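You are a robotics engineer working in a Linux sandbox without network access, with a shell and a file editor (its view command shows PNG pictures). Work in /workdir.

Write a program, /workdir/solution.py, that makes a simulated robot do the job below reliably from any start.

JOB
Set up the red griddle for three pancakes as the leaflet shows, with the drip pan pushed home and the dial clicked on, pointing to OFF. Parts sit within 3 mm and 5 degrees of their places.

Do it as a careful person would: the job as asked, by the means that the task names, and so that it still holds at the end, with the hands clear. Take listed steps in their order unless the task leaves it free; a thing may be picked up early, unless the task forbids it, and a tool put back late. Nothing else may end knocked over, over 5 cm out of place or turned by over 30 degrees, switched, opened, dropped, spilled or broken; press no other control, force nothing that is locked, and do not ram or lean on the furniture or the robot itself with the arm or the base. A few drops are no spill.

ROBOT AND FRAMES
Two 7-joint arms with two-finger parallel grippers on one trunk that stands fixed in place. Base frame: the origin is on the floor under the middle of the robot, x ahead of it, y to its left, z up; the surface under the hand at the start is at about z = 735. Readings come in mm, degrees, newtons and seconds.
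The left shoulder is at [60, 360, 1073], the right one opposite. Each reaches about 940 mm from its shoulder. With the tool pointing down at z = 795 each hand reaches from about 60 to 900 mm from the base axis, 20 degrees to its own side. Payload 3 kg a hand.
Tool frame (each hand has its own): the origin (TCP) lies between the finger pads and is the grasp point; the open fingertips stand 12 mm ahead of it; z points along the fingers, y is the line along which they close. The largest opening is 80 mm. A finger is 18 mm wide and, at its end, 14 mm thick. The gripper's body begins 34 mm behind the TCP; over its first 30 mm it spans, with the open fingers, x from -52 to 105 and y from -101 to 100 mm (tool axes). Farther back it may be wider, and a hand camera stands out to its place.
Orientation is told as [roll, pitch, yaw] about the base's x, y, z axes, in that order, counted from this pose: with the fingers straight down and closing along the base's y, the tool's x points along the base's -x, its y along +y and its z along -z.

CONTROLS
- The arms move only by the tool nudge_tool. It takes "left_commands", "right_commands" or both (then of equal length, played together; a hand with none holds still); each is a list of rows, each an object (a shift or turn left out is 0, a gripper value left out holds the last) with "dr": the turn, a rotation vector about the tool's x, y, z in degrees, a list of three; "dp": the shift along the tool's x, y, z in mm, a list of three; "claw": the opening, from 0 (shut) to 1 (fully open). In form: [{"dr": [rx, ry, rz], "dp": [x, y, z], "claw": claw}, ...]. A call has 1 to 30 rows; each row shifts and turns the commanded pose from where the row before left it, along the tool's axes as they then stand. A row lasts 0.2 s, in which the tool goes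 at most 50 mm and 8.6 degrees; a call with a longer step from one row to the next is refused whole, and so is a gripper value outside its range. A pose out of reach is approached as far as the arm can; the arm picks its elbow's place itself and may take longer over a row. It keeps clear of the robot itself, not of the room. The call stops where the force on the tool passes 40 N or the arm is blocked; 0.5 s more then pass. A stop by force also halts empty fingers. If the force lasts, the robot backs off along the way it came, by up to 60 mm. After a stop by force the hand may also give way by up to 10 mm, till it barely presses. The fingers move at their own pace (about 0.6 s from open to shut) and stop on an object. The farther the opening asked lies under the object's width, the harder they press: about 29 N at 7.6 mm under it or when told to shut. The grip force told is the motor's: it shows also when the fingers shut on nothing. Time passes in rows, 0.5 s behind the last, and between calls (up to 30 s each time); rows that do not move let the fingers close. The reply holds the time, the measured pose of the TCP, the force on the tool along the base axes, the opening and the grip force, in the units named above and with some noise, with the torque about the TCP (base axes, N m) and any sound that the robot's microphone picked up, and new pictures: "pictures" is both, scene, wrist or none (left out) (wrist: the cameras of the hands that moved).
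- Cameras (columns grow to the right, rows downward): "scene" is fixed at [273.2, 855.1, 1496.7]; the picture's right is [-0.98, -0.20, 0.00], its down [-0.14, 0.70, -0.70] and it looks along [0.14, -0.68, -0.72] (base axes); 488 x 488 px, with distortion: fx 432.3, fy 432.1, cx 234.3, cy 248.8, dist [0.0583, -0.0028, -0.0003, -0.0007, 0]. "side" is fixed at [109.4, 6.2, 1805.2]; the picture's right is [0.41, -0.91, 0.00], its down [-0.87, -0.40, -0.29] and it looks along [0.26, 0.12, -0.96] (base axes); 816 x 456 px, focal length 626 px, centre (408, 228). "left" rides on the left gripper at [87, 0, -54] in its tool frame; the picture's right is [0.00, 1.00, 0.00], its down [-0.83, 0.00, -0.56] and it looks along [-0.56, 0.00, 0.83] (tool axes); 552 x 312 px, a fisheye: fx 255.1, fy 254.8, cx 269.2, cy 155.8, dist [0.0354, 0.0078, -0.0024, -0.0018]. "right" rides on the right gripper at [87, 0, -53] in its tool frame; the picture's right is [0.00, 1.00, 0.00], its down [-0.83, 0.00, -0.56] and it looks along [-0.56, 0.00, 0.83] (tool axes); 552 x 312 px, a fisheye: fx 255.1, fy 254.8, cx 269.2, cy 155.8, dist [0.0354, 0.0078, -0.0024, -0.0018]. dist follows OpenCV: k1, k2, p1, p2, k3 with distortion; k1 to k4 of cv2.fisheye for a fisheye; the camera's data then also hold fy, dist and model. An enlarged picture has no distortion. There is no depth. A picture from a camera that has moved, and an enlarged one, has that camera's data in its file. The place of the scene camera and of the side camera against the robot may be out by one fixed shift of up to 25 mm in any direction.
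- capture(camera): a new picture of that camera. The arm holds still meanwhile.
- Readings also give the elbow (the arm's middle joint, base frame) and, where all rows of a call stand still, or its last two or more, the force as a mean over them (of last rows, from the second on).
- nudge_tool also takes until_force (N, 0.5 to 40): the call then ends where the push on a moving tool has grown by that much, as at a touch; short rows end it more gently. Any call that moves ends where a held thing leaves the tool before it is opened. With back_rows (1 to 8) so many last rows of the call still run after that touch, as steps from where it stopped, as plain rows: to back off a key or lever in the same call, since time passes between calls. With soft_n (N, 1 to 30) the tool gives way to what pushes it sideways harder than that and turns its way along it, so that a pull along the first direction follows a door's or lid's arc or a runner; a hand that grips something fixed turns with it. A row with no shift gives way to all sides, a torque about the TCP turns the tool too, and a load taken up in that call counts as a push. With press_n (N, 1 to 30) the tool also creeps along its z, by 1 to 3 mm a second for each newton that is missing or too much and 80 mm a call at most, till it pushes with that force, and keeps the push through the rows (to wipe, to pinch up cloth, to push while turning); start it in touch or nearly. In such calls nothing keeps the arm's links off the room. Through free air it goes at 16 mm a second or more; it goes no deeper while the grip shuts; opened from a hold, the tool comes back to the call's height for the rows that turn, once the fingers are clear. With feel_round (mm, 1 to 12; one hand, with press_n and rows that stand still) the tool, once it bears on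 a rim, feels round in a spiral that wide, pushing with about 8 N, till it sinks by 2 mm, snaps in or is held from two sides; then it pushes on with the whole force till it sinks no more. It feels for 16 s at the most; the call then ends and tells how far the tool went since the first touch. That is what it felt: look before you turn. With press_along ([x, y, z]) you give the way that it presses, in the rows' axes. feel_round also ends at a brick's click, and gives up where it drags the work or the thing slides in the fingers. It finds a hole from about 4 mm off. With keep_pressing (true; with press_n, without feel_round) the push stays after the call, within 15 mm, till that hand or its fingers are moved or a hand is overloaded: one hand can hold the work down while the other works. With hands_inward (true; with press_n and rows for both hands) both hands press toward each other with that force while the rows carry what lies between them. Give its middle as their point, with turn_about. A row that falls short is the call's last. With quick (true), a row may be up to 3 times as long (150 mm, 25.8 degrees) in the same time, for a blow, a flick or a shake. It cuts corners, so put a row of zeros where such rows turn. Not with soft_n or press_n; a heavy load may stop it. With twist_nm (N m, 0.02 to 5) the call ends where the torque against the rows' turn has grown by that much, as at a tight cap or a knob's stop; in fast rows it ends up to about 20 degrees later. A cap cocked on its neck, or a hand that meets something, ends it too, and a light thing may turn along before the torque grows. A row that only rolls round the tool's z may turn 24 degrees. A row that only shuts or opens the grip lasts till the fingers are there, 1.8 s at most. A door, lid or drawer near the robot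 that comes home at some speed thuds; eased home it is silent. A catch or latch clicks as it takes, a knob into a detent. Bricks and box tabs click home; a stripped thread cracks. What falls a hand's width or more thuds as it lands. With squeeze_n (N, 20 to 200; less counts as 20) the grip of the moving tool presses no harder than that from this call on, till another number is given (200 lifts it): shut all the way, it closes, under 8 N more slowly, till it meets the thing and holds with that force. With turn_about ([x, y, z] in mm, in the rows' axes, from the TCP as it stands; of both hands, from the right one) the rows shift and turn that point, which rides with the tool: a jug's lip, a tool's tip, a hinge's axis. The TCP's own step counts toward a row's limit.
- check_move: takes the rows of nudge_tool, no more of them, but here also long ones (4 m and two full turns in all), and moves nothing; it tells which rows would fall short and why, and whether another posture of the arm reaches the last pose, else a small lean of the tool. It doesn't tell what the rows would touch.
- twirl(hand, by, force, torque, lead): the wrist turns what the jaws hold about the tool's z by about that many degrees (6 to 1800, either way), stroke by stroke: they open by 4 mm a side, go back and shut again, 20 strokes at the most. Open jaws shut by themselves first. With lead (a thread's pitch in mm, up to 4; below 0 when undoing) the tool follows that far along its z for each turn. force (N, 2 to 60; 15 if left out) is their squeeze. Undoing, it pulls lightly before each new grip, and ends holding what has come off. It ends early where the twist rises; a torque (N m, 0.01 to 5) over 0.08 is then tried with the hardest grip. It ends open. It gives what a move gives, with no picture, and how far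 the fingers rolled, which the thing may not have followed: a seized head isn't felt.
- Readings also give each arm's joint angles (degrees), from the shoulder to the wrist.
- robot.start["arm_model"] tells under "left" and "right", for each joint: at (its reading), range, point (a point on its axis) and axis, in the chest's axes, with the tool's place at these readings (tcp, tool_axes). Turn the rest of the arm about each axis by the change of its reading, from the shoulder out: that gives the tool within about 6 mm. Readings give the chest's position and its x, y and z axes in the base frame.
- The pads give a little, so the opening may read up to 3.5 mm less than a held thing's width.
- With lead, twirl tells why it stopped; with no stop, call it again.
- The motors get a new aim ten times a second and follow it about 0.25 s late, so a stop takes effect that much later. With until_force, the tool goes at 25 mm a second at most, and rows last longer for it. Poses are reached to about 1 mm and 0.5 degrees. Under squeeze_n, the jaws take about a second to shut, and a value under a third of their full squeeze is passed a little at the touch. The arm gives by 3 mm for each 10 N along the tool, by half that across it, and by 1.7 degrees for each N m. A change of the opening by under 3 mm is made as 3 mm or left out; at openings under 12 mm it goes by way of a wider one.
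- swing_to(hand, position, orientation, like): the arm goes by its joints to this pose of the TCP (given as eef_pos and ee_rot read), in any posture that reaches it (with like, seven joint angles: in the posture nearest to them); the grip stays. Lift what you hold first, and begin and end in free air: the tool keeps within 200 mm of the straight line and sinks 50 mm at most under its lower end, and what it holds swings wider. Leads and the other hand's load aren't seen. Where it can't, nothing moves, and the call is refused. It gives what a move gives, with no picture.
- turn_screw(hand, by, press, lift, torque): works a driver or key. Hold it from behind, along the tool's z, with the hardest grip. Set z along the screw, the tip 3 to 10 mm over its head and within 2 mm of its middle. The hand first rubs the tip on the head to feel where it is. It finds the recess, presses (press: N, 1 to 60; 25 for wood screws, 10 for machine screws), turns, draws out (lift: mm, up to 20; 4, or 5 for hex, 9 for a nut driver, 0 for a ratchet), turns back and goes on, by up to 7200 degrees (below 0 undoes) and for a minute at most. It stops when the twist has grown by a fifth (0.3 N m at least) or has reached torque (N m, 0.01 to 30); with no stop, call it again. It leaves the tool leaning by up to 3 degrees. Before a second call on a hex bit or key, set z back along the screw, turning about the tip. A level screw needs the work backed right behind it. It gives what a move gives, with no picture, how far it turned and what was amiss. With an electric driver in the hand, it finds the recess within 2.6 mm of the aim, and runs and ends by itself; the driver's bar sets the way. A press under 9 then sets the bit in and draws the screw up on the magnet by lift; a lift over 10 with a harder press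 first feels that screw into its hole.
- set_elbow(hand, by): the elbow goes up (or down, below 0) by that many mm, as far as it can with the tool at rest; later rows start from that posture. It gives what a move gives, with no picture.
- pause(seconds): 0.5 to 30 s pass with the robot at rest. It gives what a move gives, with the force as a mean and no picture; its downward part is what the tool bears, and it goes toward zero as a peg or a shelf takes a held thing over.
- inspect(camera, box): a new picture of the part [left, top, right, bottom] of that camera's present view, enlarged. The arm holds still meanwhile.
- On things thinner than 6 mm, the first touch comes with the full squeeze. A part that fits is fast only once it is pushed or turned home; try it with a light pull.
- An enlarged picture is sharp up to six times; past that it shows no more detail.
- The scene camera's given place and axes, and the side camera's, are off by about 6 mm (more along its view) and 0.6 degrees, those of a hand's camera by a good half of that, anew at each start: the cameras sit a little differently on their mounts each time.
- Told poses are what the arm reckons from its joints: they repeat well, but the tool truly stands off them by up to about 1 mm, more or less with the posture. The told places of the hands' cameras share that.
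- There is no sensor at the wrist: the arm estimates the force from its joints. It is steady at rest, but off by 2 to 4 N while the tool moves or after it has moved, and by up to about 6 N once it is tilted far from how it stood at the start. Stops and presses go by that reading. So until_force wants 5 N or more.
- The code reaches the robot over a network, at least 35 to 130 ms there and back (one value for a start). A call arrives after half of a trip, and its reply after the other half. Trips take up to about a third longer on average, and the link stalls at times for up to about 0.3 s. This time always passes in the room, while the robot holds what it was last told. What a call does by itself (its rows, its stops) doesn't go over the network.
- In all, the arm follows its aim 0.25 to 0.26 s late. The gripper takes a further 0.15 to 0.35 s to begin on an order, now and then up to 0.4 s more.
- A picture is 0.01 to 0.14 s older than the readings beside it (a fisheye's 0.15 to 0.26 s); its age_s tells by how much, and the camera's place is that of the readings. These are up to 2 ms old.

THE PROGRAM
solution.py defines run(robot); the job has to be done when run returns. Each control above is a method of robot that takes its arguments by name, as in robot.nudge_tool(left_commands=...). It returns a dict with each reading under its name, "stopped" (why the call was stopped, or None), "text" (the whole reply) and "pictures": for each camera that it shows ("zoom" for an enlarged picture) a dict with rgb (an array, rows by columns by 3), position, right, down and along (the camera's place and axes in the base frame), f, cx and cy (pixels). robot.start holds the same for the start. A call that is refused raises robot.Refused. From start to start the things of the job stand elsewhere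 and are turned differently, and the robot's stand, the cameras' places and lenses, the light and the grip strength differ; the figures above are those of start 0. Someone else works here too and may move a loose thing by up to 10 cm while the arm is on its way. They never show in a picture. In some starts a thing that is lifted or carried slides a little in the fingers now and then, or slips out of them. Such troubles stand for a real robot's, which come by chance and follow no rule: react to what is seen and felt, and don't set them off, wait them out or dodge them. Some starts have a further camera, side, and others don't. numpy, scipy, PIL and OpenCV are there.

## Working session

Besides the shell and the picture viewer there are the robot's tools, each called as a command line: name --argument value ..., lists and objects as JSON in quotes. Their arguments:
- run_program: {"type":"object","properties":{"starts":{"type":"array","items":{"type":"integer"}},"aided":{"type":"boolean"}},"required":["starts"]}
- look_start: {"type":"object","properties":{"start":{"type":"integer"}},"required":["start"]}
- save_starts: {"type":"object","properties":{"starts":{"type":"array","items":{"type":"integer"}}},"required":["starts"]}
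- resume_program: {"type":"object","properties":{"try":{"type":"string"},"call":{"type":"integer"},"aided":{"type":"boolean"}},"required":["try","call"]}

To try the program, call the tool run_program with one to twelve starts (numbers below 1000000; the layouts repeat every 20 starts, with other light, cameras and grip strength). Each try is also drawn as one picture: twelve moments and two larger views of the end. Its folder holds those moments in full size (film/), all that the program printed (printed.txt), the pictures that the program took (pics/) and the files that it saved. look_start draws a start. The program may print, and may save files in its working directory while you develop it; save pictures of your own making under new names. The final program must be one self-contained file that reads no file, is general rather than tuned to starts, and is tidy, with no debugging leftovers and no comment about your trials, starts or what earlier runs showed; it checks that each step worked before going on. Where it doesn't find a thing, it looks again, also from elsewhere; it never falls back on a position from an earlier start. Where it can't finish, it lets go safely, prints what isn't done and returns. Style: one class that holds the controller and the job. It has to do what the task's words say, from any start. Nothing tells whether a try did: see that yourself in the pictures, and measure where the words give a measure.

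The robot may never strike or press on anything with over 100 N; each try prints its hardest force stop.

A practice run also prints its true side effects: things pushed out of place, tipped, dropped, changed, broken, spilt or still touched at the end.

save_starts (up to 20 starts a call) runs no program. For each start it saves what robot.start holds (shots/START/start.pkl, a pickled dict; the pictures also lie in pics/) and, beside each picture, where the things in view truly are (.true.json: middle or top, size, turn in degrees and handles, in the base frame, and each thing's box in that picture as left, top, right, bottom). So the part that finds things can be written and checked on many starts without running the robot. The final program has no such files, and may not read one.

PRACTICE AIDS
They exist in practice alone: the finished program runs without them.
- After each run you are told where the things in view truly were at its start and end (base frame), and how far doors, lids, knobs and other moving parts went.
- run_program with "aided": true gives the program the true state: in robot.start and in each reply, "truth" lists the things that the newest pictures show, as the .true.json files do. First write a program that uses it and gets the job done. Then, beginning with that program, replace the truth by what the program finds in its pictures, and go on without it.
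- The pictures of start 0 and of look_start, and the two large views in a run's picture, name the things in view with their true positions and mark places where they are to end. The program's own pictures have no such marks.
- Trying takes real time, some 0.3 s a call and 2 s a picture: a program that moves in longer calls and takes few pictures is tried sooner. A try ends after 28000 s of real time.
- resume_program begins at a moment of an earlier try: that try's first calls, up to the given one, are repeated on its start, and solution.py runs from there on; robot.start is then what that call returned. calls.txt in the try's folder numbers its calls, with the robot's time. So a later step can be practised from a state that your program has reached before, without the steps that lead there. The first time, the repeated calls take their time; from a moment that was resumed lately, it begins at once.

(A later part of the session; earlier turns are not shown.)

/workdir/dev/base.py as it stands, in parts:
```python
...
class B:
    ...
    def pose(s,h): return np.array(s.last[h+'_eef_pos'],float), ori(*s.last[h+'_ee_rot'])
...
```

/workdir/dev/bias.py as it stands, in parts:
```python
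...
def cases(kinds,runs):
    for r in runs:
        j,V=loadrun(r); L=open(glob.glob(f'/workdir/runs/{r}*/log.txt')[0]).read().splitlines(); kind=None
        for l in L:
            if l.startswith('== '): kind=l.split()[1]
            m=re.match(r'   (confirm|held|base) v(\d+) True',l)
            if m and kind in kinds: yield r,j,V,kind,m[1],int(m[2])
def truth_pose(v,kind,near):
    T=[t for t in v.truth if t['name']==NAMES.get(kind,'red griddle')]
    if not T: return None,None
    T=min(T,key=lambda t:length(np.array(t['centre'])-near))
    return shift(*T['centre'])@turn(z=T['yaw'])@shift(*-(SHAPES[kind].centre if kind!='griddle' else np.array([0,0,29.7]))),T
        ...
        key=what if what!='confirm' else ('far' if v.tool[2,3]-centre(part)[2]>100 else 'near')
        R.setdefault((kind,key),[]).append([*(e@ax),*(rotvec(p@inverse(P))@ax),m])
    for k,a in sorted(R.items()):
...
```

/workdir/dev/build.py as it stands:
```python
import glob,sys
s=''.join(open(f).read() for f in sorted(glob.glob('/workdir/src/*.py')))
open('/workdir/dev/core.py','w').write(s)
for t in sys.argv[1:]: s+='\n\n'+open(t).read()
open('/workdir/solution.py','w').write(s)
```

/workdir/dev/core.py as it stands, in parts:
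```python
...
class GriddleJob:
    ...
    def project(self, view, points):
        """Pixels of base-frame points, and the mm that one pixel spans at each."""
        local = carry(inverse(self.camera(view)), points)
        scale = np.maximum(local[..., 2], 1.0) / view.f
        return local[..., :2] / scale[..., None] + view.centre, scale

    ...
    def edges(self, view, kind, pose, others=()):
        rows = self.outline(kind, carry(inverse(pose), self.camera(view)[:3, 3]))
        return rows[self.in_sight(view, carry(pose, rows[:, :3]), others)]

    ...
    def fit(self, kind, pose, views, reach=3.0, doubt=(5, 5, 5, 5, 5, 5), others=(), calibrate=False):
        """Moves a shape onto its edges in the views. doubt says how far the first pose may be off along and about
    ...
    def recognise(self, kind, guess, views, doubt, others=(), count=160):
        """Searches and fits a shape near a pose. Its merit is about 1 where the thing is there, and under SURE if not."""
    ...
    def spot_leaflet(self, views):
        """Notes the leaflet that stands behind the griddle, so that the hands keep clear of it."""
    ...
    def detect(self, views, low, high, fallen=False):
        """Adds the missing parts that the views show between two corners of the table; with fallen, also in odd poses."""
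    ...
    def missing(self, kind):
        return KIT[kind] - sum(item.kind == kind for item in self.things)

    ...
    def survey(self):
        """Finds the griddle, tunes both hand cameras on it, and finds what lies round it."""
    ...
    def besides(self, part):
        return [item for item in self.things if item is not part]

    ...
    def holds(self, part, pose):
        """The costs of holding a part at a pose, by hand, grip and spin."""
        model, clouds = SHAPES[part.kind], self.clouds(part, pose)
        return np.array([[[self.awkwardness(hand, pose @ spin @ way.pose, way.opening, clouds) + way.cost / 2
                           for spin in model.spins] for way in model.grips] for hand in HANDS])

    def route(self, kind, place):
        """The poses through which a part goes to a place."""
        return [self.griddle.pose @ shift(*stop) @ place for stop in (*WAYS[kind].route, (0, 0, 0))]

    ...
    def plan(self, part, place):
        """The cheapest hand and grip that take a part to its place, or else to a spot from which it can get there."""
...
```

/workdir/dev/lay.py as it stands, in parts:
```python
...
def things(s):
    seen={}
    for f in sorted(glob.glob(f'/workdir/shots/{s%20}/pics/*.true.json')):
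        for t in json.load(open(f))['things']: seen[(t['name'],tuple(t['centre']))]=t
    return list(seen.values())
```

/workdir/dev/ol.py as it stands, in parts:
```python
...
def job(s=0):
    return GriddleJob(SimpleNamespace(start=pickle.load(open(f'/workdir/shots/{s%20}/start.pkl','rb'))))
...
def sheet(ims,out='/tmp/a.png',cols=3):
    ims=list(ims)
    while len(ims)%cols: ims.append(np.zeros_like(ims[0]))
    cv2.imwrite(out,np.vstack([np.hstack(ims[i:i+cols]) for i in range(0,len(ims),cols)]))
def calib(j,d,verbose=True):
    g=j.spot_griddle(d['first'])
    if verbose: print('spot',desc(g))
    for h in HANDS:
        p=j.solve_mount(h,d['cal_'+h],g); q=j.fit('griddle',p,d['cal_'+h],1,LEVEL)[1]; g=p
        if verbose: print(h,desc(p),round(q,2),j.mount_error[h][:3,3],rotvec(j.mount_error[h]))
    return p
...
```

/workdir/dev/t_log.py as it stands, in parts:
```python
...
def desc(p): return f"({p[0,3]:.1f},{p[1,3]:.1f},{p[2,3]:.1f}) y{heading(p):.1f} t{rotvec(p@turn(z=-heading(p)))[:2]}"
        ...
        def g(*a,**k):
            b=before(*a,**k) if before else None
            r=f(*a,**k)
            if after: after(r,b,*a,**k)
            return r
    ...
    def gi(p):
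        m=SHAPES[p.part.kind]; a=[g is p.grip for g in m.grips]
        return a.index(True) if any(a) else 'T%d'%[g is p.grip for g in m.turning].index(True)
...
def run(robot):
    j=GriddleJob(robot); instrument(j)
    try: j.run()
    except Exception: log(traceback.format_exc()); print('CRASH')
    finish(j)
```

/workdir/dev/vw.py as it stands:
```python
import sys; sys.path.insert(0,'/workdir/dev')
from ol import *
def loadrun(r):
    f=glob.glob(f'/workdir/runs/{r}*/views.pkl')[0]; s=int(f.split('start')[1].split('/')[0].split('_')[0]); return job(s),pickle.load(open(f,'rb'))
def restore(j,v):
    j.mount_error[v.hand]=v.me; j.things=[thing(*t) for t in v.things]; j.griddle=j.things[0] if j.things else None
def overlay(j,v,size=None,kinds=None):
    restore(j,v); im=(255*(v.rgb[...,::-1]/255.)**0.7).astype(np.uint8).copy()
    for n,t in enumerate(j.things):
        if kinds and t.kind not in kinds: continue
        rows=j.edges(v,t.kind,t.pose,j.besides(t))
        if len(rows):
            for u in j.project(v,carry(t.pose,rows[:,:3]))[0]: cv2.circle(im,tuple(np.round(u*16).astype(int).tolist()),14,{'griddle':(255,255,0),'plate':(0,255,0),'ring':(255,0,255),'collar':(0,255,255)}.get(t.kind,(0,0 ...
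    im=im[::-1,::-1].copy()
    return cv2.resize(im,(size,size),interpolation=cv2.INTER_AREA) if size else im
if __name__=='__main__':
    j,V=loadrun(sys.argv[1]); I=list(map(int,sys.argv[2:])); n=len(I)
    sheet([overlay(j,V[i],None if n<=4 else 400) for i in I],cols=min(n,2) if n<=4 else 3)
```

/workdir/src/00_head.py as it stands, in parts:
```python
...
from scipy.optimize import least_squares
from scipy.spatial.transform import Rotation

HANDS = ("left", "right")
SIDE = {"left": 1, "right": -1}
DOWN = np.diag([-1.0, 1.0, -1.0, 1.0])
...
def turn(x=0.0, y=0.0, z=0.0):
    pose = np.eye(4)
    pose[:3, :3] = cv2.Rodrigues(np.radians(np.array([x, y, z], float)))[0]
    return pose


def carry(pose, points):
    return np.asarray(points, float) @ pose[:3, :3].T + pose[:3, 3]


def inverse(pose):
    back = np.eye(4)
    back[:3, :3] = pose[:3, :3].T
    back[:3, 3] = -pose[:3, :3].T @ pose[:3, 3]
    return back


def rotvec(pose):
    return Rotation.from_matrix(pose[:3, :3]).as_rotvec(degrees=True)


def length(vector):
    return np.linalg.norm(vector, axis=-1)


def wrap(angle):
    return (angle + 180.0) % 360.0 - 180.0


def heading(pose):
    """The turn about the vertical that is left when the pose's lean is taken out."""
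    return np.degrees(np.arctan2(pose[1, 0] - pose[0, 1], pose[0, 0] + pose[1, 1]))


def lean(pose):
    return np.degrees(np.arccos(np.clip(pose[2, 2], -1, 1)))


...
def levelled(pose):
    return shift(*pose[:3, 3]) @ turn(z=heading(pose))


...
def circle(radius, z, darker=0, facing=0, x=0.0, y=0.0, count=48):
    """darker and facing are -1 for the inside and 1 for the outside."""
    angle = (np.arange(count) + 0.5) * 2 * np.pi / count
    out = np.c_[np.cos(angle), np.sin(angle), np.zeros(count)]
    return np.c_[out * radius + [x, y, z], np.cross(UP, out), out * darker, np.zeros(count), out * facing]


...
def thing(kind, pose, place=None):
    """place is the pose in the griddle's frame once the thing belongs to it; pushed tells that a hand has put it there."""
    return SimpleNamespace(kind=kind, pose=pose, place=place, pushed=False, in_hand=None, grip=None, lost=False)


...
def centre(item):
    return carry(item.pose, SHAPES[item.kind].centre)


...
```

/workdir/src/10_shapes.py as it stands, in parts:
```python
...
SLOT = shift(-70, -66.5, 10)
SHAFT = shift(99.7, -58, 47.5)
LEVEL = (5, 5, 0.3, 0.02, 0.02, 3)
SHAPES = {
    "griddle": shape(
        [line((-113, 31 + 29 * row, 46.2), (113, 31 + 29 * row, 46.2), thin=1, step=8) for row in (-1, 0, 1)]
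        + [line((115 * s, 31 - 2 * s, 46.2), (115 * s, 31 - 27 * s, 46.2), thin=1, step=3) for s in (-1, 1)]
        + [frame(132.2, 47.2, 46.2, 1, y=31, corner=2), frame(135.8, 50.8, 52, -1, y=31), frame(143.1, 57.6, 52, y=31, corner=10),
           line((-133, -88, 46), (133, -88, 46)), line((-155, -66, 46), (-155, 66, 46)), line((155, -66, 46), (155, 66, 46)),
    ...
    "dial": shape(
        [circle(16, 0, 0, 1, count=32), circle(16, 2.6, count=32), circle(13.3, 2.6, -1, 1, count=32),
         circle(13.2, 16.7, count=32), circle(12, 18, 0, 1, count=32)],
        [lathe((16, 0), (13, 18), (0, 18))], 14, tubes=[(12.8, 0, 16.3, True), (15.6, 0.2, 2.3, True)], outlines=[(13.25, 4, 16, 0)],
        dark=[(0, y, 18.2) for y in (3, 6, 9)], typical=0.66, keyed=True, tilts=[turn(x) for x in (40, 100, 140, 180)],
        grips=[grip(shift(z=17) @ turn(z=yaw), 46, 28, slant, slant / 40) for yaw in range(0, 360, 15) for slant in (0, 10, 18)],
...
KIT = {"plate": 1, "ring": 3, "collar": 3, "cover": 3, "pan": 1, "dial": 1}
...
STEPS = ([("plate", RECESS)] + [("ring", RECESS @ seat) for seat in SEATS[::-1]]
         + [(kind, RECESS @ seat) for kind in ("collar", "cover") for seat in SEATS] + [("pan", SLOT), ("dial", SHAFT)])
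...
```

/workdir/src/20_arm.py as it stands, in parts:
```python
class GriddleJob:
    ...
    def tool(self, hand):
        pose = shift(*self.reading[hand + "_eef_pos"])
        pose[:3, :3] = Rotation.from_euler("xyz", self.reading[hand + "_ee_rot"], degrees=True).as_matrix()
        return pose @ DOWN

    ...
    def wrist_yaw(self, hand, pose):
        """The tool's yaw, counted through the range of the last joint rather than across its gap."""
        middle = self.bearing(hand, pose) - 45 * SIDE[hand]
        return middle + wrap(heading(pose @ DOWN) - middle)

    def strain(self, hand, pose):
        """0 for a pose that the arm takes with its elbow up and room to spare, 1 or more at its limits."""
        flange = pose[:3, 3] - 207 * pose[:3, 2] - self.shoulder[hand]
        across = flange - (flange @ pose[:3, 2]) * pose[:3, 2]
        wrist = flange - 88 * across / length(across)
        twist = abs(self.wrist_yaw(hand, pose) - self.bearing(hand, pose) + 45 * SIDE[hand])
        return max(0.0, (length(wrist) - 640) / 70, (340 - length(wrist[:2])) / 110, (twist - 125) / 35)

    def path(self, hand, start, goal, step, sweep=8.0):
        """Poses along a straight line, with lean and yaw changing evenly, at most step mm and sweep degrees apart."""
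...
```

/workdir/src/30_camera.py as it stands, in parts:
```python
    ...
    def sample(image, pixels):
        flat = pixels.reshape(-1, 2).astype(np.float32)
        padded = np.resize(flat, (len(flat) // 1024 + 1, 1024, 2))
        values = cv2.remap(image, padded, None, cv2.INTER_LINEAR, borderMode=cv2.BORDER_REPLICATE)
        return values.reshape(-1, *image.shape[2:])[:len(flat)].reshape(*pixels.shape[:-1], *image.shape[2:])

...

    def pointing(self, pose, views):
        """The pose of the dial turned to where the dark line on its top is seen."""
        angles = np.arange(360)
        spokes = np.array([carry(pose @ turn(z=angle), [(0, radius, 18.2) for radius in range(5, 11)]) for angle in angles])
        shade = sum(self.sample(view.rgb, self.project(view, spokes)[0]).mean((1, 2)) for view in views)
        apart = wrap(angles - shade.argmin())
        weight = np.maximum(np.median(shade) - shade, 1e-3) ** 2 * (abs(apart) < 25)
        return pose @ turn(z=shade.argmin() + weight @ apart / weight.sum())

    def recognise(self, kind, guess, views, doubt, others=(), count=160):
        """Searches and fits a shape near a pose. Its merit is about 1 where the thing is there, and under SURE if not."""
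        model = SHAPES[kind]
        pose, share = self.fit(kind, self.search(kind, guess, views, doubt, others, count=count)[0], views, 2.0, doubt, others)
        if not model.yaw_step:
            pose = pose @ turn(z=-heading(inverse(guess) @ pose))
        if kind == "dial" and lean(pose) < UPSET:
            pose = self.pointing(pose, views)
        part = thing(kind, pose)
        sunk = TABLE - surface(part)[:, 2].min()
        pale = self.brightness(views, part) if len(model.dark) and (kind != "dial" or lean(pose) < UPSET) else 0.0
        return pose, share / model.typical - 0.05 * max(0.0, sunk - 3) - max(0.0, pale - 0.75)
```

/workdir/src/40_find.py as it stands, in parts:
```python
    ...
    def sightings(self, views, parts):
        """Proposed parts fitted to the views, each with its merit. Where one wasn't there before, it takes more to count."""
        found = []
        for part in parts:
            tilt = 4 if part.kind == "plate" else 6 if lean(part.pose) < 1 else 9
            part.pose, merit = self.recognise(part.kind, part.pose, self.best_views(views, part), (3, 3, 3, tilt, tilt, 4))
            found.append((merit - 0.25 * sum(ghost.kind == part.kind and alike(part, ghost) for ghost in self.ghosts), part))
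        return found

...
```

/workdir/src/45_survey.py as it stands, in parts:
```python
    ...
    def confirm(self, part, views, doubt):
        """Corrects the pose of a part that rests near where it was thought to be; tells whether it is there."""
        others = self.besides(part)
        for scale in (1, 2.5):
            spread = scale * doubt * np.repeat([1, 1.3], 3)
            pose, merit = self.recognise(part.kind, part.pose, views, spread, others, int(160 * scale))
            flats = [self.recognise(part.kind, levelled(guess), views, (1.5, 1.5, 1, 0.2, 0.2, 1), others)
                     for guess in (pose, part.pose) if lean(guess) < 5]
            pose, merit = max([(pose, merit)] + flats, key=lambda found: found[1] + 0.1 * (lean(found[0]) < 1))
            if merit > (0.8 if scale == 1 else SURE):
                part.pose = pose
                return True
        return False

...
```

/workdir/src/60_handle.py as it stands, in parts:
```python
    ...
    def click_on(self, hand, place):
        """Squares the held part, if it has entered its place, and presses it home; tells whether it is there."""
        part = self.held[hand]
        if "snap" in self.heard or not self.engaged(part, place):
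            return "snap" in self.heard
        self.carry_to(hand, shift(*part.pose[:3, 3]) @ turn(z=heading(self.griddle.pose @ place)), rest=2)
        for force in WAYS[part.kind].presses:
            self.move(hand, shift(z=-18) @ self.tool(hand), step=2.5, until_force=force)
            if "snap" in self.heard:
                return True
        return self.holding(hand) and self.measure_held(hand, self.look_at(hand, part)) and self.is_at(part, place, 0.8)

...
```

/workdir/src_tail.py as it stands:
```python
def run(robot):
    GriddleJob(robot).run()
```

```bash
cd /workdir && cat > dev/det.py <<'E'
import sys; sys.path.insert(0,'/workdir/dev')
from ol import *
NAMES={'plate':'griddle plate','ring':'pancake ring','collar':'paper collar','cover':'steam cover','pan':'drip pan','dial':'heat dial'}
def load(s):
    j=job(s); d=pickle.load(open(glob.glob(f'/workdir/runs/00[59]_start{s}/survey.pkl')[0],'rb')); return j,d
def surveyed(s,fallen=False):
    j,d=load(s); g=calib(j,d,False); j.griddle=thing('griddle',g,np.eye(4)); j.things=[j.griddle]
    V=d['sur_left']+d['sur_right']; j.spot_leaflet(V); j.detect(V,g[:2,3]-(320,570),g[:2,3]+(220,570),fallen); return j,d
if __name__=='__main__':
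  for s in map(int,sys.argv[1:]):
    t=time.time(); j,d=surveyed(s); o=[]
    for p in j.things[1:]:
        if p.kind=='leaflet': o.append('L'); continue
        T=min((t for t in d['seen'] if t['name']==NAMES[p.kind]),key=lambda t:length(centre(p)-t['centre']))
        o.append(f"{p.kind[:3]} {length(centre(p)-T['centre']):.0f}/{lean(p.pose)-T['tilt']:.0f}"+(f"/{wrap(heading(p.pose)-T['yaw']):.0f}" if SHAPES[p.kind].keyed else ''))
    print(s,f'{time.time()-t:.0f}s',{k:j.missing(k) for k in KIT if j.missing(k)},'  '.join(o),flush=True)
    pickle.dump([(t.kind,t.pose,t.place) for t in j.things],open(f'/tmp/things{s}.pkl','wb'))
E
(python3 dev/det.py 0 1 2 3 24 25 > /tmp/d1.txt 2>&1 &  python3 dev/det.py 26 27 28 29 30 33 > /tmp/d2.txt 2>&1; wait); cat /tmp/d1.txt /tmp/d2.txt
```

```text
0 12s {} L  pla 1/0/-0  rin 1/1  col 1/0  rin 1/2  col 1/1  cov 1/1  pan 2/3/-1  cov 2/-1  dia 2/3/1  col 1/1  rin 4/6  cov 7/-7
1 15s {} L  col 1/0  cov 2/2  cov 1/3  col 1/1  cov 1/0  col 3/-0  rin 1/1  pla 1/2/-1  rin 2/2  rin 1/2  pan 5/-1/-2  dia 2/1/-1
2 13s {} L  rin 2/1  rin 1/0  col 1/0  pan 2/3/0  cov 3/4  cov 3/3  col 2/1  col 2/0  dia 2/4/-5  rin 1/1  cov 2/-1  pla 3/0/0
3 14s {} L  pan 3/2/-0  pla 1/1/0  col 2/1  rin 1/-1  cov 1/3  rin 1/1  col 2/1  rin 3/4  cov 2/-1  dia 4/3/-3  cov 4/-2  col 2/2
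24 12s {} L  cov 1/0  pan 3/1/1  col 0/0  col 1/0  col 1/0  cov 1/0  pla 2/-0/-0  cov 1/1  rin 2/1  dia 2/3/-7  rin 3/0  rin 3/1
25 11s {} L  pan 1/-0/-1  cov 1/0  col 1/0  rin 1/2  col 1/0  cov 2/2  rin 1/1  cov 2/3  pla 0/0/0  col 2/1  rin 3/6  dia 2/3/1
26 13s {} L  col 2/1  pan 2/2/-0  col 2/0  pla 2/1/-0  col 2/0  cov 3/4  cov 3/4  rin 3/-2  rin 3/1  cov 2/-0  rin 1/1  dia 2/3/-2
27 13s {} L  cov 1/0  dia 2/1/4  col 2/0  rin 1/1  col 1/1  col 1/1  cov 2/1  pla 0/0/-0  rin 1/1  rin 2/2  cov 3/2  pan 2/4/-0
28 13s {} L  cov 1/0  col 1/0  col 1/0  cov 1/1  col 1/0  cov 2/3  dia 2/4/5  rin 2/2  rin 1/1  rin 2/-1  pan 3/1/0  pla 1/1/-0
29 15s {} L  col 1/0  cov 2/2  col 1/0  cov 2/2  col 1/0  cov 1/3  rin 2/1  rin 2/1  pan 3/2/1  rin 3/6  pla 2/1/0  dia 2/3/-1
30 12s {} L  rin 2/1  pla 1/0/0  rin 1/1  col 1/1  pan 5/4/-1  dia 1/3/-2  cov 2/1  col 1/1  cov 3/-1  rin 1/2  col 3/1  cov 2/1
33 12s {} L  cov 4/2  rin 2/2  cov 4/2  rin 1/-0  cov 3/3  pan 5/3/1  pla 1/1/0  rin 3/2  col 2/1  col 2/0  col 2/2  dia 1/3/3
```

```bash
cd /workdir && cat > /tmp/pl.py <<'E'
import sys; sys.path.insert(0,'/workdir/dev')
from ol import *
for s in map(int,sys.argv[1:]):
    j=job(s); j.things=[thing(*t) for t in pickle.load(open(f'/tmp/things{s}.pkl','rb'))]; j.griddle=j.things[0]; o=[]; t=time.time()
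    for kind,place in STEPS:
        for _ in range(3):
            p=min((j.plan(x,place) for x in j.things if x.kind==kind and x.place is None),key=lambda p:p.cost)
            m=SHAPES[kind]; gi=[g is p.grip for g in m.grips]
            o.append(f"{kind[:3]}:{(p.hand or '-')[0]}{p.cost:.0f}g{gi.index(True) if any(gi) else 'T'}"+('' if p.spot is None else f">{(inverse(j.griddle.pose)@p.spot)[:2,3].round()}"))
            if p.spot is None: p.part.place=place; p.part.pose=j.griddle.pose@place; break
            p.part.pose=p.spot
    print(s,f'{time.time()-t:.0f}s',' '.join(o),flush=True)
E
(python3 /tmp/pl.py 0 1 2 3 24 25 26 27 28 29 30 33 > /tmp/d1.txt 2>&1 &  python3 dev/bias.py dial,pan > /tmp/d2.txt 2>&1; wait); cat /tmp/d1.txt /tmp/d2.txt
```

```text
0 12s pla:l2g0 rin:l0g0 rin:r2g0 rin:l2g3 col:l1g2 col:l2g0 col:r2g0 cov:l1g0 cov:r0g0 cov:r1g1 pan:r2g0 dia:r4g22
1 26s pla:l4g1 rin:l0g0 rin:l2g0 rin:l2g3 col:l1g2 col:l2g2 col:r2g0 cov:l0g0 cov:l1g0 cov:r0g0 pan:l7gT>[-270.  -20.] pan:l10g0>[350. -20.] pan:r3g1 dia:l6g18>[-270.  -20.] dia:l2g19
2 25s pla:l4g1 rin:l0g0 rin:l1g0 rin:l1g0 col:l1g2 col:l2g2 col:r2g0 cov:l0g0 cov:r3g1 cov:r1g0 pan:r5g1 dia:r7g69>[350. -20.] dia:r3g19
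3 11s pla:l2g0 rin:l0g0 rin:l1g0 rin:l3g3 col:l1g2 col:l2g2 col:l2g0 cov:l1g0 cov:r0g0 cov:r1g0 pan:r3g0 dia:l3g22
24 12s pla:l4g0 rin:l0g0 rin:r2g0 rin:l2g3 col:l1g2 col:r2g2 col:l2g0 cov:l1g0 cov:r0g0 cov:r1g0 pan:l8g0>[350. -20.] pan:r2g0 dia:r3g19
25 10s pla:l2g0 rin:l0g0 rin:l2g1 rin:l2g3 col:l1g2 col:l2g2 col:l2g0 cov:l0g0 cov:l0g0 cov:r0g0 pan:r4g1 dia:l5g29
26 12s pla:l6g1 rin:l0g0 rin:l2g1 rin:r3g2 col:l1g2 col:l2g2 col:r2g0 cov:l0g0 cov:r0g0 cov:l1g0 pan:l7g0>[350. -20.] pan:r2g0 dia:l4g26
27 22s pla:l2g0 rin:l0g0 rin:l1g0 rin:l3g3 col:l1g2 col:l2g2 col:l2g2 cov:l0g0 cov:l0g0 cov:r2g0 pan:r8g1 dia:r7g17
28 25s pla:l2g0 rin:l0g0 rin:l1g0 rin:l3g3 col:l1g2 col:l2g0 col:l2g0 cov:l0g0 cov:l0g0 cov:l1g0 pan:r3g1 dia:l6g21>[-350.  -20.] dia:l2g19
29 11s pla:l2g0 rin:l0g0 rin:l1g0 rin:l2g3 col:l2g2 col:r2g0 col:l2g0 cov:l0g0 cov:r0g0 cov:l1g0 pan:l7g0>[350. -20.] pan:r2g0 dia:l3g22
30 11s pla:l3g0 rin:l0g0 rin:l1g0 rin:l2g1 col:l1g2 col:r2g0 col:r2g0 cov:l2g0 cov:r0g0 cov:r1g0 pan:l6g0>[270. -20.] pan:r2g0 dia:r3g26
33 31s pla:l2g0 rin:l0g0 rin:l1g0 rin:l1g0 col:l2g2 col:r2g0 col:r2g0 cov:r2g1 cov:r0g0 cov:r1g0 pan:r2g0 dia:r6g39>[350. -20.] dia:r2g19
('dial', 'base') 10 mean [-0.89  0.3  -0.18  0.02 -0.01 -0.02  0.94] sd [0.5  0.56 0.28 0.03 0.01 0.3  0.02]
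('dial', 'far') 8 mean [-0.03  0.28  0.52 -0.14  0.43 -0.52  1.29] sd [0.81 0.59 0.31 0.06 0.29 0.8  0.08]
('dial', 'held') 11 mean [-1.53  0.11  1.52  0.   -1.13  0.13  1.02] sd [0.67 0.6  0.51 0.29 0.32 3.46 0.14]
('dial', 'near') 12 mean [-0.56  0.43  0.71 -0.13  0.17 -0.24  1.31] sd [0.76 0.67 0.48 0.12 0.26 0.97 0.06]
('pan', 'base') 13 mean [-1.31 -0.08 -0.13 -0.   -0.01  0.08  1.08] sd [0.46 0.62 0.22 0.02 0.01 0.19 0.01]
('pan', 'far') 19 mean [ 0.39  0.45 -1.34  0.28 -0.39  0.1   1.17] sd [0.7  0.64 0.62 0.5  0.41 0.35 0.06]
('pan', 'held') 44 mean [-1.17  0.24  0.1   0.03 -0.14  0.15  1.13] sd [0.52 0.56 0.44 0.38 0.8  0.65 0.19]
('pan', 'near') 24 mean [ 0.59  0.32 -0.6  -0.09 -0.74  0.09  1.03] sd [0.66 0.59 0.46 0.49 0.59 0.59 0.15]
```

```bash
cd /workdir && sed -i 's/^SHAFT = shift(99.7, -58, 47.5)/SHAFT = shift(99.7, -58, 48.5)/; ' src/10_shapes.py && sed -i 's/self.is_at(part, place, 0.8)/self.is_at(part, place)/' src/60_handle.py && python3 dev/build.py dev/t_log.py && sed -i "s/^        R.setdefault((kind,key)/        if len(sys.argv)>3 and key in sys.argv[3]: print(r,i,key,e@ax,rotvec(p@inverse(P))@ax,round(m,2),T['tilt'],T['size'])\n        R.setdefault((kind,key)/" dev/bias.py && python3 dev/bias.py dial 011_start0,011_start1,012_start2,012_start3,012_start4,012_start5,012_start6,012_start7,012_start8,012_start9 held && cat > /tmp/p2.py <<'E'
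import sys; sys.path.insert(0,'/workdir/dev')
from ol import *
for s in (1,24,26,29,30,27):
    j=job(s); j.things=[thing(*t) for t in pickle.load(open(f'/tmp/things{s}.pkl','rb'))]; j.griddle=j.things[0]
    p=[t for t in j.things if t.kind=='pan'][0]; j.things=[t for t in j.things if t.kind in('griddle','leaflet','pan','dial')]
    print(s,desc(p.pose),desc(inverse(j.griddle.pose)@p.pose),j.holds(p,p.pose).ravel(),[[round(j.strain(h,p.pose@g.pose),2),round(j.wrist_yaw(h,p.pose@g.pose))] for h in HANDS for g in SHAPES['pan'].grips], np.max([j.holds(p,q) for q in j.route('pan',SLOT)],0).ravel())
print(job(0).robot.start['arm_model']['left']['range'])
E
python3 /tmp/p2.py
```

```text
011_start0 102 held [-1.68 -1.05  1.45] [-0.22 -1.36  0.64] 0.88 0 [32.0, 32.0, 18.0]
011_start0 104 held [-2.11 -0.92  1.84] [ 0.06 -1.63  0.55] 1.16 0 [32.0, 32.0, 18.0]
012_start2 102 held [-0.74  0.23  1.48] [-0.43 -1.23 -0.21] 1.25 0 [32.0, 32.0, 18.0]
012_start2 105 held [-1.93  0.5   0.96] [  0.43  -1.78 -11.19] 0.96 0 [32.0, 32.0, 18.0]
012_start2 121 held [-2.13  0.62  0.67] [ 0.31 -1.08  1.52] 0.99 0 [32.0, 32.0, 18.0]
012_start2 123 held [-2.89  0.52  1.72] [ 0.37 -1.59  2.25] 1.21 0 [32.0, 32.0, 18.0]
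012_start8 89 held [-0.65 -0.56  0.83] [-0.02 -0.92 -2.15] 1.3 0 [32.0, 32.0, 18.0]
012_start8 92 held [-1.06 -0.31  1.61] [ 0.61 -0.9   0.11] 0.9 0 [32.0, 32.0, 18.0]
012_start8 100 held [-0.65 -0.48  1.73] [ 0.13 -1.15 -0.07] 1.02 0 [32.0, 32.0, 18.0]
012_start8 102 held [-1.25  0.14  2.45] [ 0.2  -1.16  0.02] 1.17 0 [32.0, 32.0, 18.0]
012_start9 94 held [-1.6   0.58  1.01] [-0.36 -0.87  0.13] 0.99 1 [32.0, 32.0, 18.0]
('dial', 'base') 10 mean [-0.9   0.29 -0.21  0.03 -0.01 -0.04  0.94] sd [0.5  0.58 0.27 0.02 0.01 0.29 0.03]
('dial', 'far') 8 mean [-0.02  0.28  0.54 -0.14  0.46 -0.51  1.29] sd [0.81 0.59 0.31 0.07 0.28 0.79 0.08]
('dial', 'held') 11 mean [-1.6   0.14  1.48  0.13 -1.16  0.11  1.02] sd [0.69 0.59 0.5  0.32 0.3  3.46 0.14]
('dial', 'near') 12 mean [-0.52  0.43  0.71 -0.12  0.19 -0.24  1.31] sd [0.77 0.67 0.48 0.1  0.26 0.98 0.06]
1 (368.7,70.9,735.7) yaw 22.2 lean 3.6 (155.4,-180.8,0.8) yaw 112.6 lean 3.6 [1009.75 1010.11 1004.93 1005.21] [[np.float64(0.94), -248], [np.float64(0.95), -248], [0.0, 112], [0.0, 112]] [13.48 17.32  3.77  2.84]
24 (374.7,-40.1,738.0) yaw -162.4 lean 8.5 (175.3,-187.2,3.0) yaw -72.2 lean 8.5 [ 2.1   2.12 17.32 17.21] [[0.0, -72], [np.float64(0.02), -72], [np.float64(1.2), -72], [np.float64(1.19), -72]] [2.42 4.87 1.99 2.1 ]
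26 (330.4,-13.7,741.3) yaw -160.2 lean 1.6 (181.1,-163.7,6.5) yaw -71.6 lean 1.6 [ 1.02  2.6  17.74 18.89] [[0.0, -70], [np.float64(0.28), -70], [np.float64(1.32), -70], [np.float64(1.32), -70]] [  18.09 1681.52    2.04    2.15]
29 (327.4,49.1,734.3) yaw -156.3 lean 2.2 (112.7,-202.0,-0.6) yaw -66.6 lean 2.2 [ 1.71  3.78 17.51 17.74] [[np.float64(0.48), -66], [np.float64(0.78), -66], [np.float64(1.33), -66], [np.float64(1.34), -66]] [13.73 17.3   2.01  2.13]
30 (432.3,-81.0,737.8) yaw 178.6 lean 4.2 (218.3,-132.2,2.7) yaw -85.6 lean 4.2 [ 0.64  1.36 19.51 20.33] [[0.0, -91], [0.0, -92], [np.float64(1.48), -91], [np.float64(1.48), -92]] [1.77 3.01 1.99 2.11]
27 (387.7,52.3,741.9) yaw -90.1 lean 3.7 (239.1,-94.7,6.9) yaw 5.5 lean 3.7 [0.31 0.58 0.37 0.53] [[0.0, 0], [np.float64(0.15), 0], [0.0, 0], [0.0, 0]] [  18.45 1755.55   16.63    7.18]
[[-164.0, 164.0], [-99.0, 99.0], [-164.0, 164.0], [6.0, 174.0], [-164.0, 164.0], [-33.0, 179.0], [-209.0, 119.0]]
```

```bash
cd /workdir && cat > /tmp/v.py <<'E'
import sys; sys.path.insert(0,'/workdir/dev')
from bias import *
ims=[]
for r,i in (('012_start2',105),('012_start2',123),('012_start8',89)):
    j,V=loadrun(r); v=V[i]; restore(j,v); part=[t for t in j.things if t.kind=='dial'][0]
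    P,T=truth_pose(v,'dial',centre(part)); p,m=j.recognise('dial',P,[v],(1.5,1.5,1.5,2,2,2),j.besides(part))
    im=v.rgb[...,::-1].copy(); im2=im.copy()
    for u in j.project(v,carry(p,j.edges(v,'dial',p)[:,:3]))[0]: cv2.circle(im2,tuple(np.round(u).astype(int).tolist()),1,(0,255,0),-1)
    for u in j.project(v,carry(p,[(0,r,18.2) for r in range(0,13)]))[0]: cv2.circle(im2,tuple(np.round(u).astype(int).tolist()),1,(0,0,255),-1)
    c=j.project(v,centre(part))[0].astype(int); s=130
    ims.append(np.vstack([cv2.resize(x[c[1]-s:c[1]+s,c[0]-s:c[0]+s][::-1,::-1],(440,440),interpolation=cv2.INTER_CUBIC) for x in (im,im2)])); print(v.rgb.shape,T)
sheet(ims)
E
python3 /tmp/v.py
```

```text
(552, 552, 3) {'name': 'heat dial', 'centre': [535.0, 130.0, 813.0], 'size': [32.0, 32.0, 18.0], 'yaw': -91.0, 'tilt': 0, 'foot_top_z': [803.0, 822.0]}
(552, 552, 3) {'name': 'heat dial', 'centre': [534.0, 129.0, 792.0], 'size': [32.0, 32.0, 18.0], 'yaw': -86.0, 'tilt': 0, 'foot_top_z': [783.0, 802.0]}
(552, 552, 3) {'name': 'heat dial', 'centre': [343.0, 115.0, 768.0], 'size': [32.0, 32.0, 18.0], 'yaw': -91.0, 'tilt': 0, 'foot_top_z': [758.0, 777.0]}
```

View /tmp/a.png

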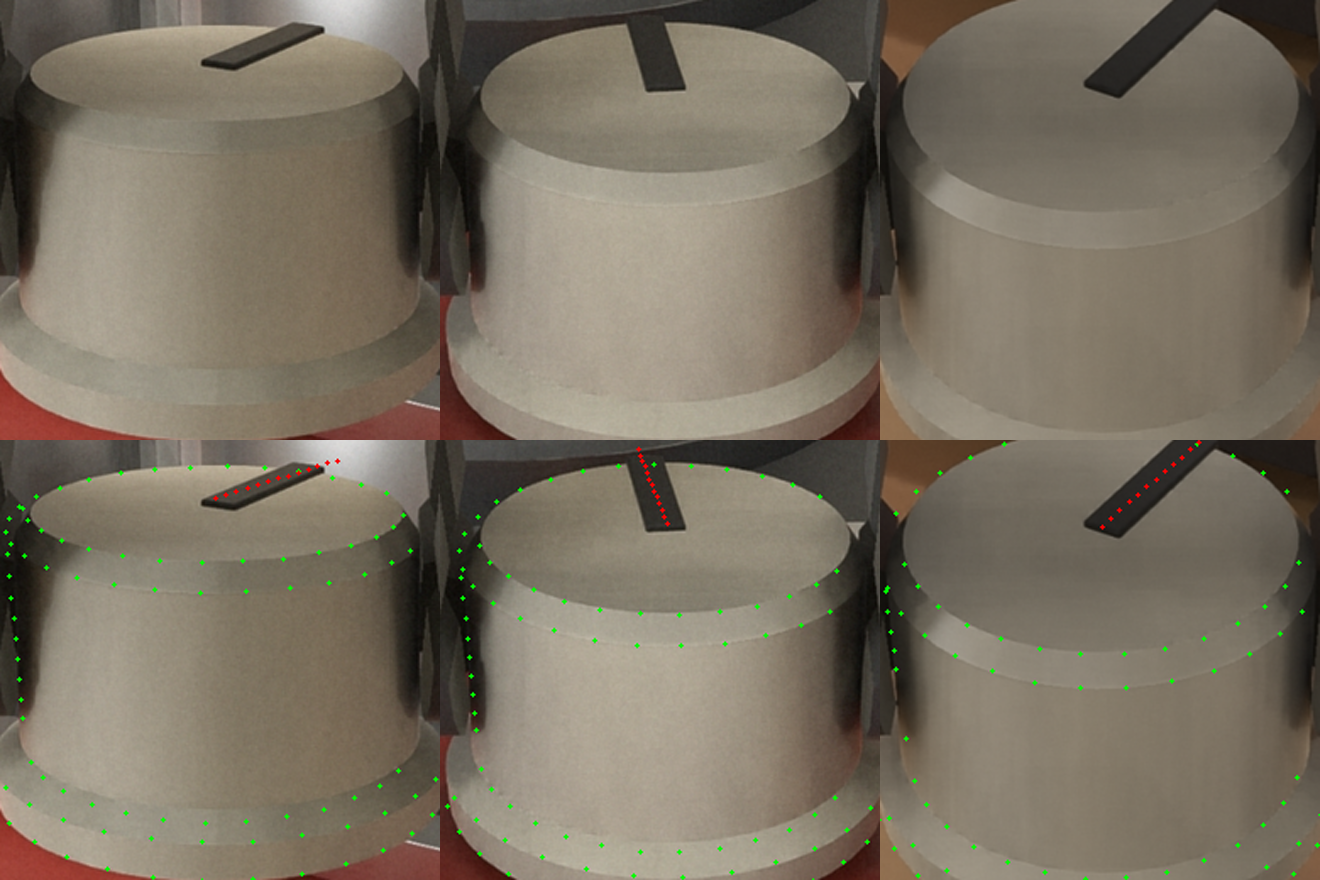

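```bash
cd /workdir && python3 - <<'E'
def sub(f,a,b):
    s=open(f).read(); assert s.count(a)==1,(f,a,s.count(a)); open(f,'w').write(s.replace(a,b))
s=open('src/30_camera.py').read()
a=s.index('    def pointing('); b=s.index('    def recognise(')
s=s[:a]+'''    def shade(self, views, points):
        return sum(self.sample(view.rgb, self.project(view, points)[0]).mean(-1) for view in views)

    def pointing(self, pose, views):
        """The pose of the dial turned to the way that the dark strip on its top is seen to run."""
        radii, across = np.arange(2, 10.1, 0.5), np.linspace(-3, 3, 41)
        strip = np.stack(np.meshgrid(across, radii, [18.4]), -1)[:, :, 0]
        turns = [pose @ turn(z=angle) for angle in range(0, 360, 3)]
        pose = turns[self.shade(views, np.array([carry(turned, strip[6:, 20]) for turned in turns])).mean(1).argmin()]
        for _ in range(2):
            shade = self.shade(views, carry(pose, strip))
            dark = np.maximum((shade.min(1) + np.percentile(shade, 75))[:, None] / 2 - shade, 1e-3)
            pose = pose @ turn(z=-np.degrees(np.arctan(theilslopes(dark @ across / dark.sum(1), radii)[0])))
        return pose

'''+s[b:]
s=s.replace('''    def recognise(self''','''    def recognise(self''')
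s=s.rstrip('\n')+'''

    def recognise_resting(self, kind, guess, views, doubt, others=(), count=160):
        """As recognise, for a part that is more likely to stand level than to lean a little."""
        pose, merit = self.recognise(kind, guess, views, doubt, others, count)
        level = [self.recognise(kind, levelled(start), views, (1.5, 1.5, 1, 0.2, 0.2, 1), others)
                 for start in (pose, guess) if lean(start) < 7 and merit > 0.4]
        return max([(pose, merit)] + level, key=lambda found: found[1] + 0.1 * (lean(found[0]) < 1))
'''
open('src/30_camera.py','w').write(s)
sub('src/00_head.py','from scipy.spatial.transform import Rotation\n','from scipy.spatial.transform import Rotation\nfrom scipy.stats import theilslopes\n')
sub('src/45_survey.py','''        others = self.besides(part)
        for scale in (1, 2.5):
            spread = scale * doubt * np.repeat([1, 1.3], 3)
            pose, merit = self.recognise(part.kind, part.pose, views, spread, others, int(160 * scale))
            flats = [self.recognise(part.kind, levelled(guess), views, (1.5, 1.5, 1, 0.2, 0.2, 1), others)
                     for guess in (pose, part.pose) if lean(guess) < 5]
            pose, merit = max([(pose, merit)] + flats, key=lambda found: found[1] + 0.1 * (lean(found[0]) < 1))
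''','''        for scale in (1, 2.5):
            pose, merit = self.recognise_resting(part.kind, part.pose, views, scale * doubt * np.repeat([1, 1.3], 3),
                                                 self.besides(part), int(160 * scale))
''')
sub('src/40_find.py','part.pose, merit = self.recognise(part.kind, part.pose, self.best_views','part.pose, merit = self.recognise_resting(part.kind, part.pose, self.best_views')
sub('src/10_shapes.py','circle(13.3, 2.6, -1, 1, count=32)','circle(13.2, 3.3, -1, 1, count=32)')
E
python3 dev/build.py dev/t_log.py; (python3 dev/bias.py dial 011_start0,011_start1,012_start2,012_start3,012_start4,012_start5,012_start6,012_start7,012_start8,012_start9 held > /tmp/d2.txt 2>&1;  python3 dev/det.py 26 27 28 29 30 >> /tmp/d2.txt 2>&1 ) & python3 dev/det.py 0 1 2 3 24 25 33 > /tmp/d1.txt 2>&1; wait; cat /tmp/d2.txt /tmp/d1.txt
```

```text
011_start0 102 held [-1.81 -1.04  1.5 ] [-0.22 -1.3   0.07] 0.87 0 [32.0, 32.0, 18.0]
011_start0 104 held [-2.24 -0.97  1.88] [ 0.01 -1.66  0.61] 1.17 0 [32.0, 32.0, 18.0]
012_start2 102 held [-1.17  0.26  1.54] [-0.93 -0.95 -2.13] 1.24 0 [32.0, 32.0, 18.0]
012_start2 105 held [-1.71  0.52  0.91] [ 0.21 -1.96 -2.91] 0.93 0 [32.0, 32.0, 18.0]
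012_start2 121 held [-2.32  0.6   0.75] [ 0.33 -1.09  0.38] 0.98 0 [32.0, 32.0, 18.0]
012_start2 123 held [-3.01  0.51  1.75] [ 0.49 -1.56  0.45] 1.21 0 [32.0, 32.0, 18.0]
012_start8 89 held [-0.81 -0.57  0.89] [ 0.02 -0.86 -0.18] 1.28 0 [32.0, 32.0, 18.0]
012_start8 92 held [-1.3  -0.36  1.74] [ 0.41 -0.87 -0.42] 0.92 0 [32.0, 32.0, 18.0]
012_start8 100 held [-1.08 -0.5   1.94] [ 0.12 -1.07 -0.42] 1.01 0 [32.0, 32.0, 18.0]
012_start8 102 held [-1.23  0.07  2.41] [ 0.15 -1.17  0.12] 1.22 0 [32.0, 32.0, 18.0]
012_start9 94 held [-1.82  0.58  1.11] [-0.44 -0.85 -0.02] 0.99 1 [32.0, 32.0, 18.0]
('dial', 'base') 10 mean [-0.9   0.29 -0.21  0.03 -0.01 -0.04  0.94] sd [0.5  0.58 0.27 0.02 0.01 0.29 0.03]
('dial', 'far') 8 mean [ 0.01  0.28  0.54 -0.14  0.39 -0.36  1.28] sd [0.81 0.6  0.31 0.07 0.29 0.58 0.09]
('dial', 'held') 11 mean [-1.71  0.07  1.54  0.12 -1.09 -0.02  1.01] sd [0.62 0.6  0.5  0.39 0.35 1.06 0.14]
('dial', 'near') 12 mean [-0.59  0.42  0.67 -0.13  0.3  -0.01  1.3 ] sd [0.75 0.67 0.49 0.11 0.35 0.57 0.06]
26 18s {} L  cov 1/0  pan 2/0/0  col 2/0  col 2/0  col 1/0  pla 2/0/-0  cov 1/0  rin 3/-1  rin 2/0  dia 1/0/-0  cov 2/0  rin 1/0
27 15s {} L  cov 1/0  dia 2/0/-0  rin 1/0  col 2/0  col 1/1  pla 0/0/-0  col 2/0  rin 1/0  cov 2/1  rin 1/0  cov 3/0  pan 1/0/0
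28 16s {} L  cov 1/0  col 1/0  col 1/0  col 1/0  cov 1/0  rin 1/0  rin 1/0  cov 1/0  rin 2/-1  pan 3/0/0  pla 1/0/-0  dia 2/0/-0
29 18s {} L  cov 1/0  col 1/0  col 1/0  rin 2/0  cov 1/0  cov 1/0  col 1/0  pan 3/0/0  rin 2/0  rin 2/0  pla 2/0/-0  dia 2/0/0
30 18s {} L  rin 2/0  pla 1/0/0  rin 2/0  pan 3/0/-0  col 1/1  cov 1/0  cov 2/-0  rin 2/0  col 1/1  col 3/0  dia 2/0/-1  cov 2/1
0 17s {} L  pla 1/0/-0  rin 1/0  rin 1/1  col 1/0  col 1/0  cov 1/0  pan 1/0/-0  rin 1/0  cov 2/-1  col 1/0  cov 1/2  dia 1/0/-0
1 16s {} L  col 1/0  col 1/0  cov 1/0  col 3/1  cov 1/0  rin 1/0  cov 1/0  pla 2/0/-1  rin 2/0  rin 2/0  dia 1/0/-1  pan 4/-5/-3
2 20s {} L  pan 2/0/1  rin 2/1  rin 1/0  cov 2/0  col 1/0  dia 2/0/0  rin 1/0  col 1/0  cov 1/0  col 2/1  pla 3/0/0  cov 2/-1
3 17s {} L  pan 3/0/-0  pla 1/0/0  col 2/0  cov 2/3  rin 1/-1  rin 2/0  rin 1/1  col 2/0  cov 2/-1  dia 3/0/-0  cov 7/-7  col 2/0
24 20s {} L  cov 1/0  pan 5/-7/0  col 0/0  col 1/0  col 1/0  cov 1/0  pla 2/-0/-0  rin 2/0  cov 1/1  dia 2/0/0  rin 3/1  rin 3/0
25 19s {} L  rin 0/0  pan 1/-0/-1  cov 1/0  col 1/0  col 1/0  rin 1/1  pla 0/0/0  col 2/0  rin 2/0  cov 1/0  cov 1/0  dia 1/0/-0
33 15s {} L  cov 4/2  cov 1/0  rin 2/0  rin 2/1  cov 3/0  pla 1/0/0  rin 2/0  col 2/0  pan 4/0/0  col 2/0  col 2/0  dia 2/0/1
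```

```bash
cd /workdir && cat > /tmp/dm.py <<'E'
import sys; sys.path.insert(0,'/workdir/dev')
from bias import *
C=[]
for r,j,V,kind,what,i in cases(['dial'],['011_start0','011_start1']+[f'012_start{s}' for s in (2,8,9)]):
    if what=='base': continue
    v=V[i]; restore(j,v); part=[t for t in j.things if t.kind=='dial'][0]; P,T=truth_pose(v,'dial',centre(part))
    if P is None or T['tilt']>2 or length((P-part.pose)[:3,3])>8 or v.tool[2,3]-centre(part)[2]>100: continue
    C.append((job(int(r.split('start')[1])),v,P,what))
def model(rs,zs,zj,rb,zb,rt,zt):
    m=SHAPES['dial']; m.edges=np.vstack([circle(rs, 0, 0, 1, count=32), circle(rs, zs, count=32), circle(rb, zj, -1, 1, count=32),circle(rb, zb, count=32), circle(rt, zt, 0, 1, count=32)]); m.outlines=[(rb,4,16,0)]
def res(x,show=False):
    model(*x); out=[]; B={}
    for j,v,P,what in C:
        restore(j,v); j.rng=np.random.default_rng(0)
        p,sh=j.fit('dial',v.p if hasattr(v,'p') else j.recognise('dial',P,[v],(1.5,1.5,1.5,2,2,2))[0],[v],1.0,(3,3,3,3,3,3)); 
        if not hasattr(v,'p'): v.p=p; v.rows=None
        ax=turn(z=heading(v.tool@DOWN))[:3,:3]; B.setdefault(what,[]).append([*((p-P)[:3,3]@ax),*(rotvec(p@inverse(P))@ax)[:2],sh])
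    print(x,{k:np.median(a,0) for k,a in B.items()})
for x in [(16,2.6,3.3,13.2,16.7,12,18),(16,2.6,3.3,13.4,16.7,12.2,18),(16.2,2.6,3.3,13.4,16.9,12.2,18.2),(16,2.5,3.5,13.4,16.8,12.0,18),(16,2.5,3.5,13.5,16.5,12.3,18),(16,2.5,3.5,13.5,16.8,12.3,18),(16.2,2.5,3.5,13.5,16.8,12.3,18)]: res(x)
E
python3 /tmp/dm.py
```

```text
(16, 2.6, 3.3, 13.2, 16.7, 12, 18) {'confirm': array([-0.96,  0.39,  0.85, -0.18,  0.58,  0.85]), 'held': array([-2.23,  0.07,  2.  ,  0.1 , -0.97,  0.66])}
(16, 2.6, 3.3, 13.4, 16.7, 12.2, 18) {'confirm': array([-0.82,  0.41,  0.47, -0.19,  1.49,  0.85]), 'held': array([-2.41,  0.04,  2.11,  0.23, -0.49,  0.67])}
(16.2, 2.6, 3.3, 13.4, 16.9, 12.2, 18.2) {'confirm': array([-0.23,  0.38, -0.09, -0.23,  0.7 ,  0.85]), 'held': array([-1.29,  0.  ,  1.49,  0.2 , -0.78,  0.66])}
(16, 2.5, 3.5, 13.4, 16.8, 12.0, 18) {'confirm': array([-0.64,  0.41,  0.39, -0.13,  1.09,  0.85]), 'held': array([-2.05,  0.05,  1.87,  0.17, -0.62,  0.66])}
(16, 2.5, 3.5, 13.5, 16.5, 12.3, 18) {'confirm': array([-0.91,  0.39,  0.49, -0.43,  2.  ,  0.85]), 'held': array([-2.61, -0.01,  2.33, -0.  , -0.63,  0.66])}
(16, 2.5, 3.5, 13.5, 16.8, 12.3, 18) {'confirm': array([-0.71,  0.4 ,  0.4 , -0.2 ,  1.36,  0.86]), 'held': array([-2.4 ,  0.06,  2.01,  0.26, -0.18,  0.66])}
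(16.2, 2.5, 3.5, 13.5, 16.8, 12.3, 18) {'confirm': array([-0.09,  0.38, -0.14, -0.27,  1.13,  0.85]), 'held': array([-1.96, -0.02,  1.79,  0.16, -0.31,  0.67])}
```

```bash
cd /workdir && python3 - <<'E'
def sub(f,a,b):
    s=open(f).read(); assert s.count(a)==1,(f,a,s.count(a)); open(f,'w').write(s.replace(a,b))
sub('src/10_shapes.py','''[circle(16, 0, 0, 1, count=32), circle(16, 2.6, count=32), circle(13.2, 3.3, -1, 1, count=32),
         circle(13.2, 16.7, count=32), circle(12, 18, 0, 1, count=32)]''','''[circle(16.2, 0, 0, 1, count=32), circle(16.2, 2.6, count=32), circle(13.4, 3.3, -1, 1, count=32),
         circle(13.4, 16.9, count=32), circle(12.2, 18.2, 0, 1, count=32)]''')
sub('src/10_shapes.py','outlines=[(13.25, 4, 16, 0)]','outlines=[(13.4, 4, 16, 0)]')
sub('src/10_shapes.py','dark=[(0, y, 18.2) for y in (3, 6, 9)]','dark=[(0, y, 18.6) for y in (3, 6, 9)]')
sub('src/30_camera.py','[18.4]','[18.6]')
E
python3 dev/build.py dev/t_log.py
```

```text
(no output)
```

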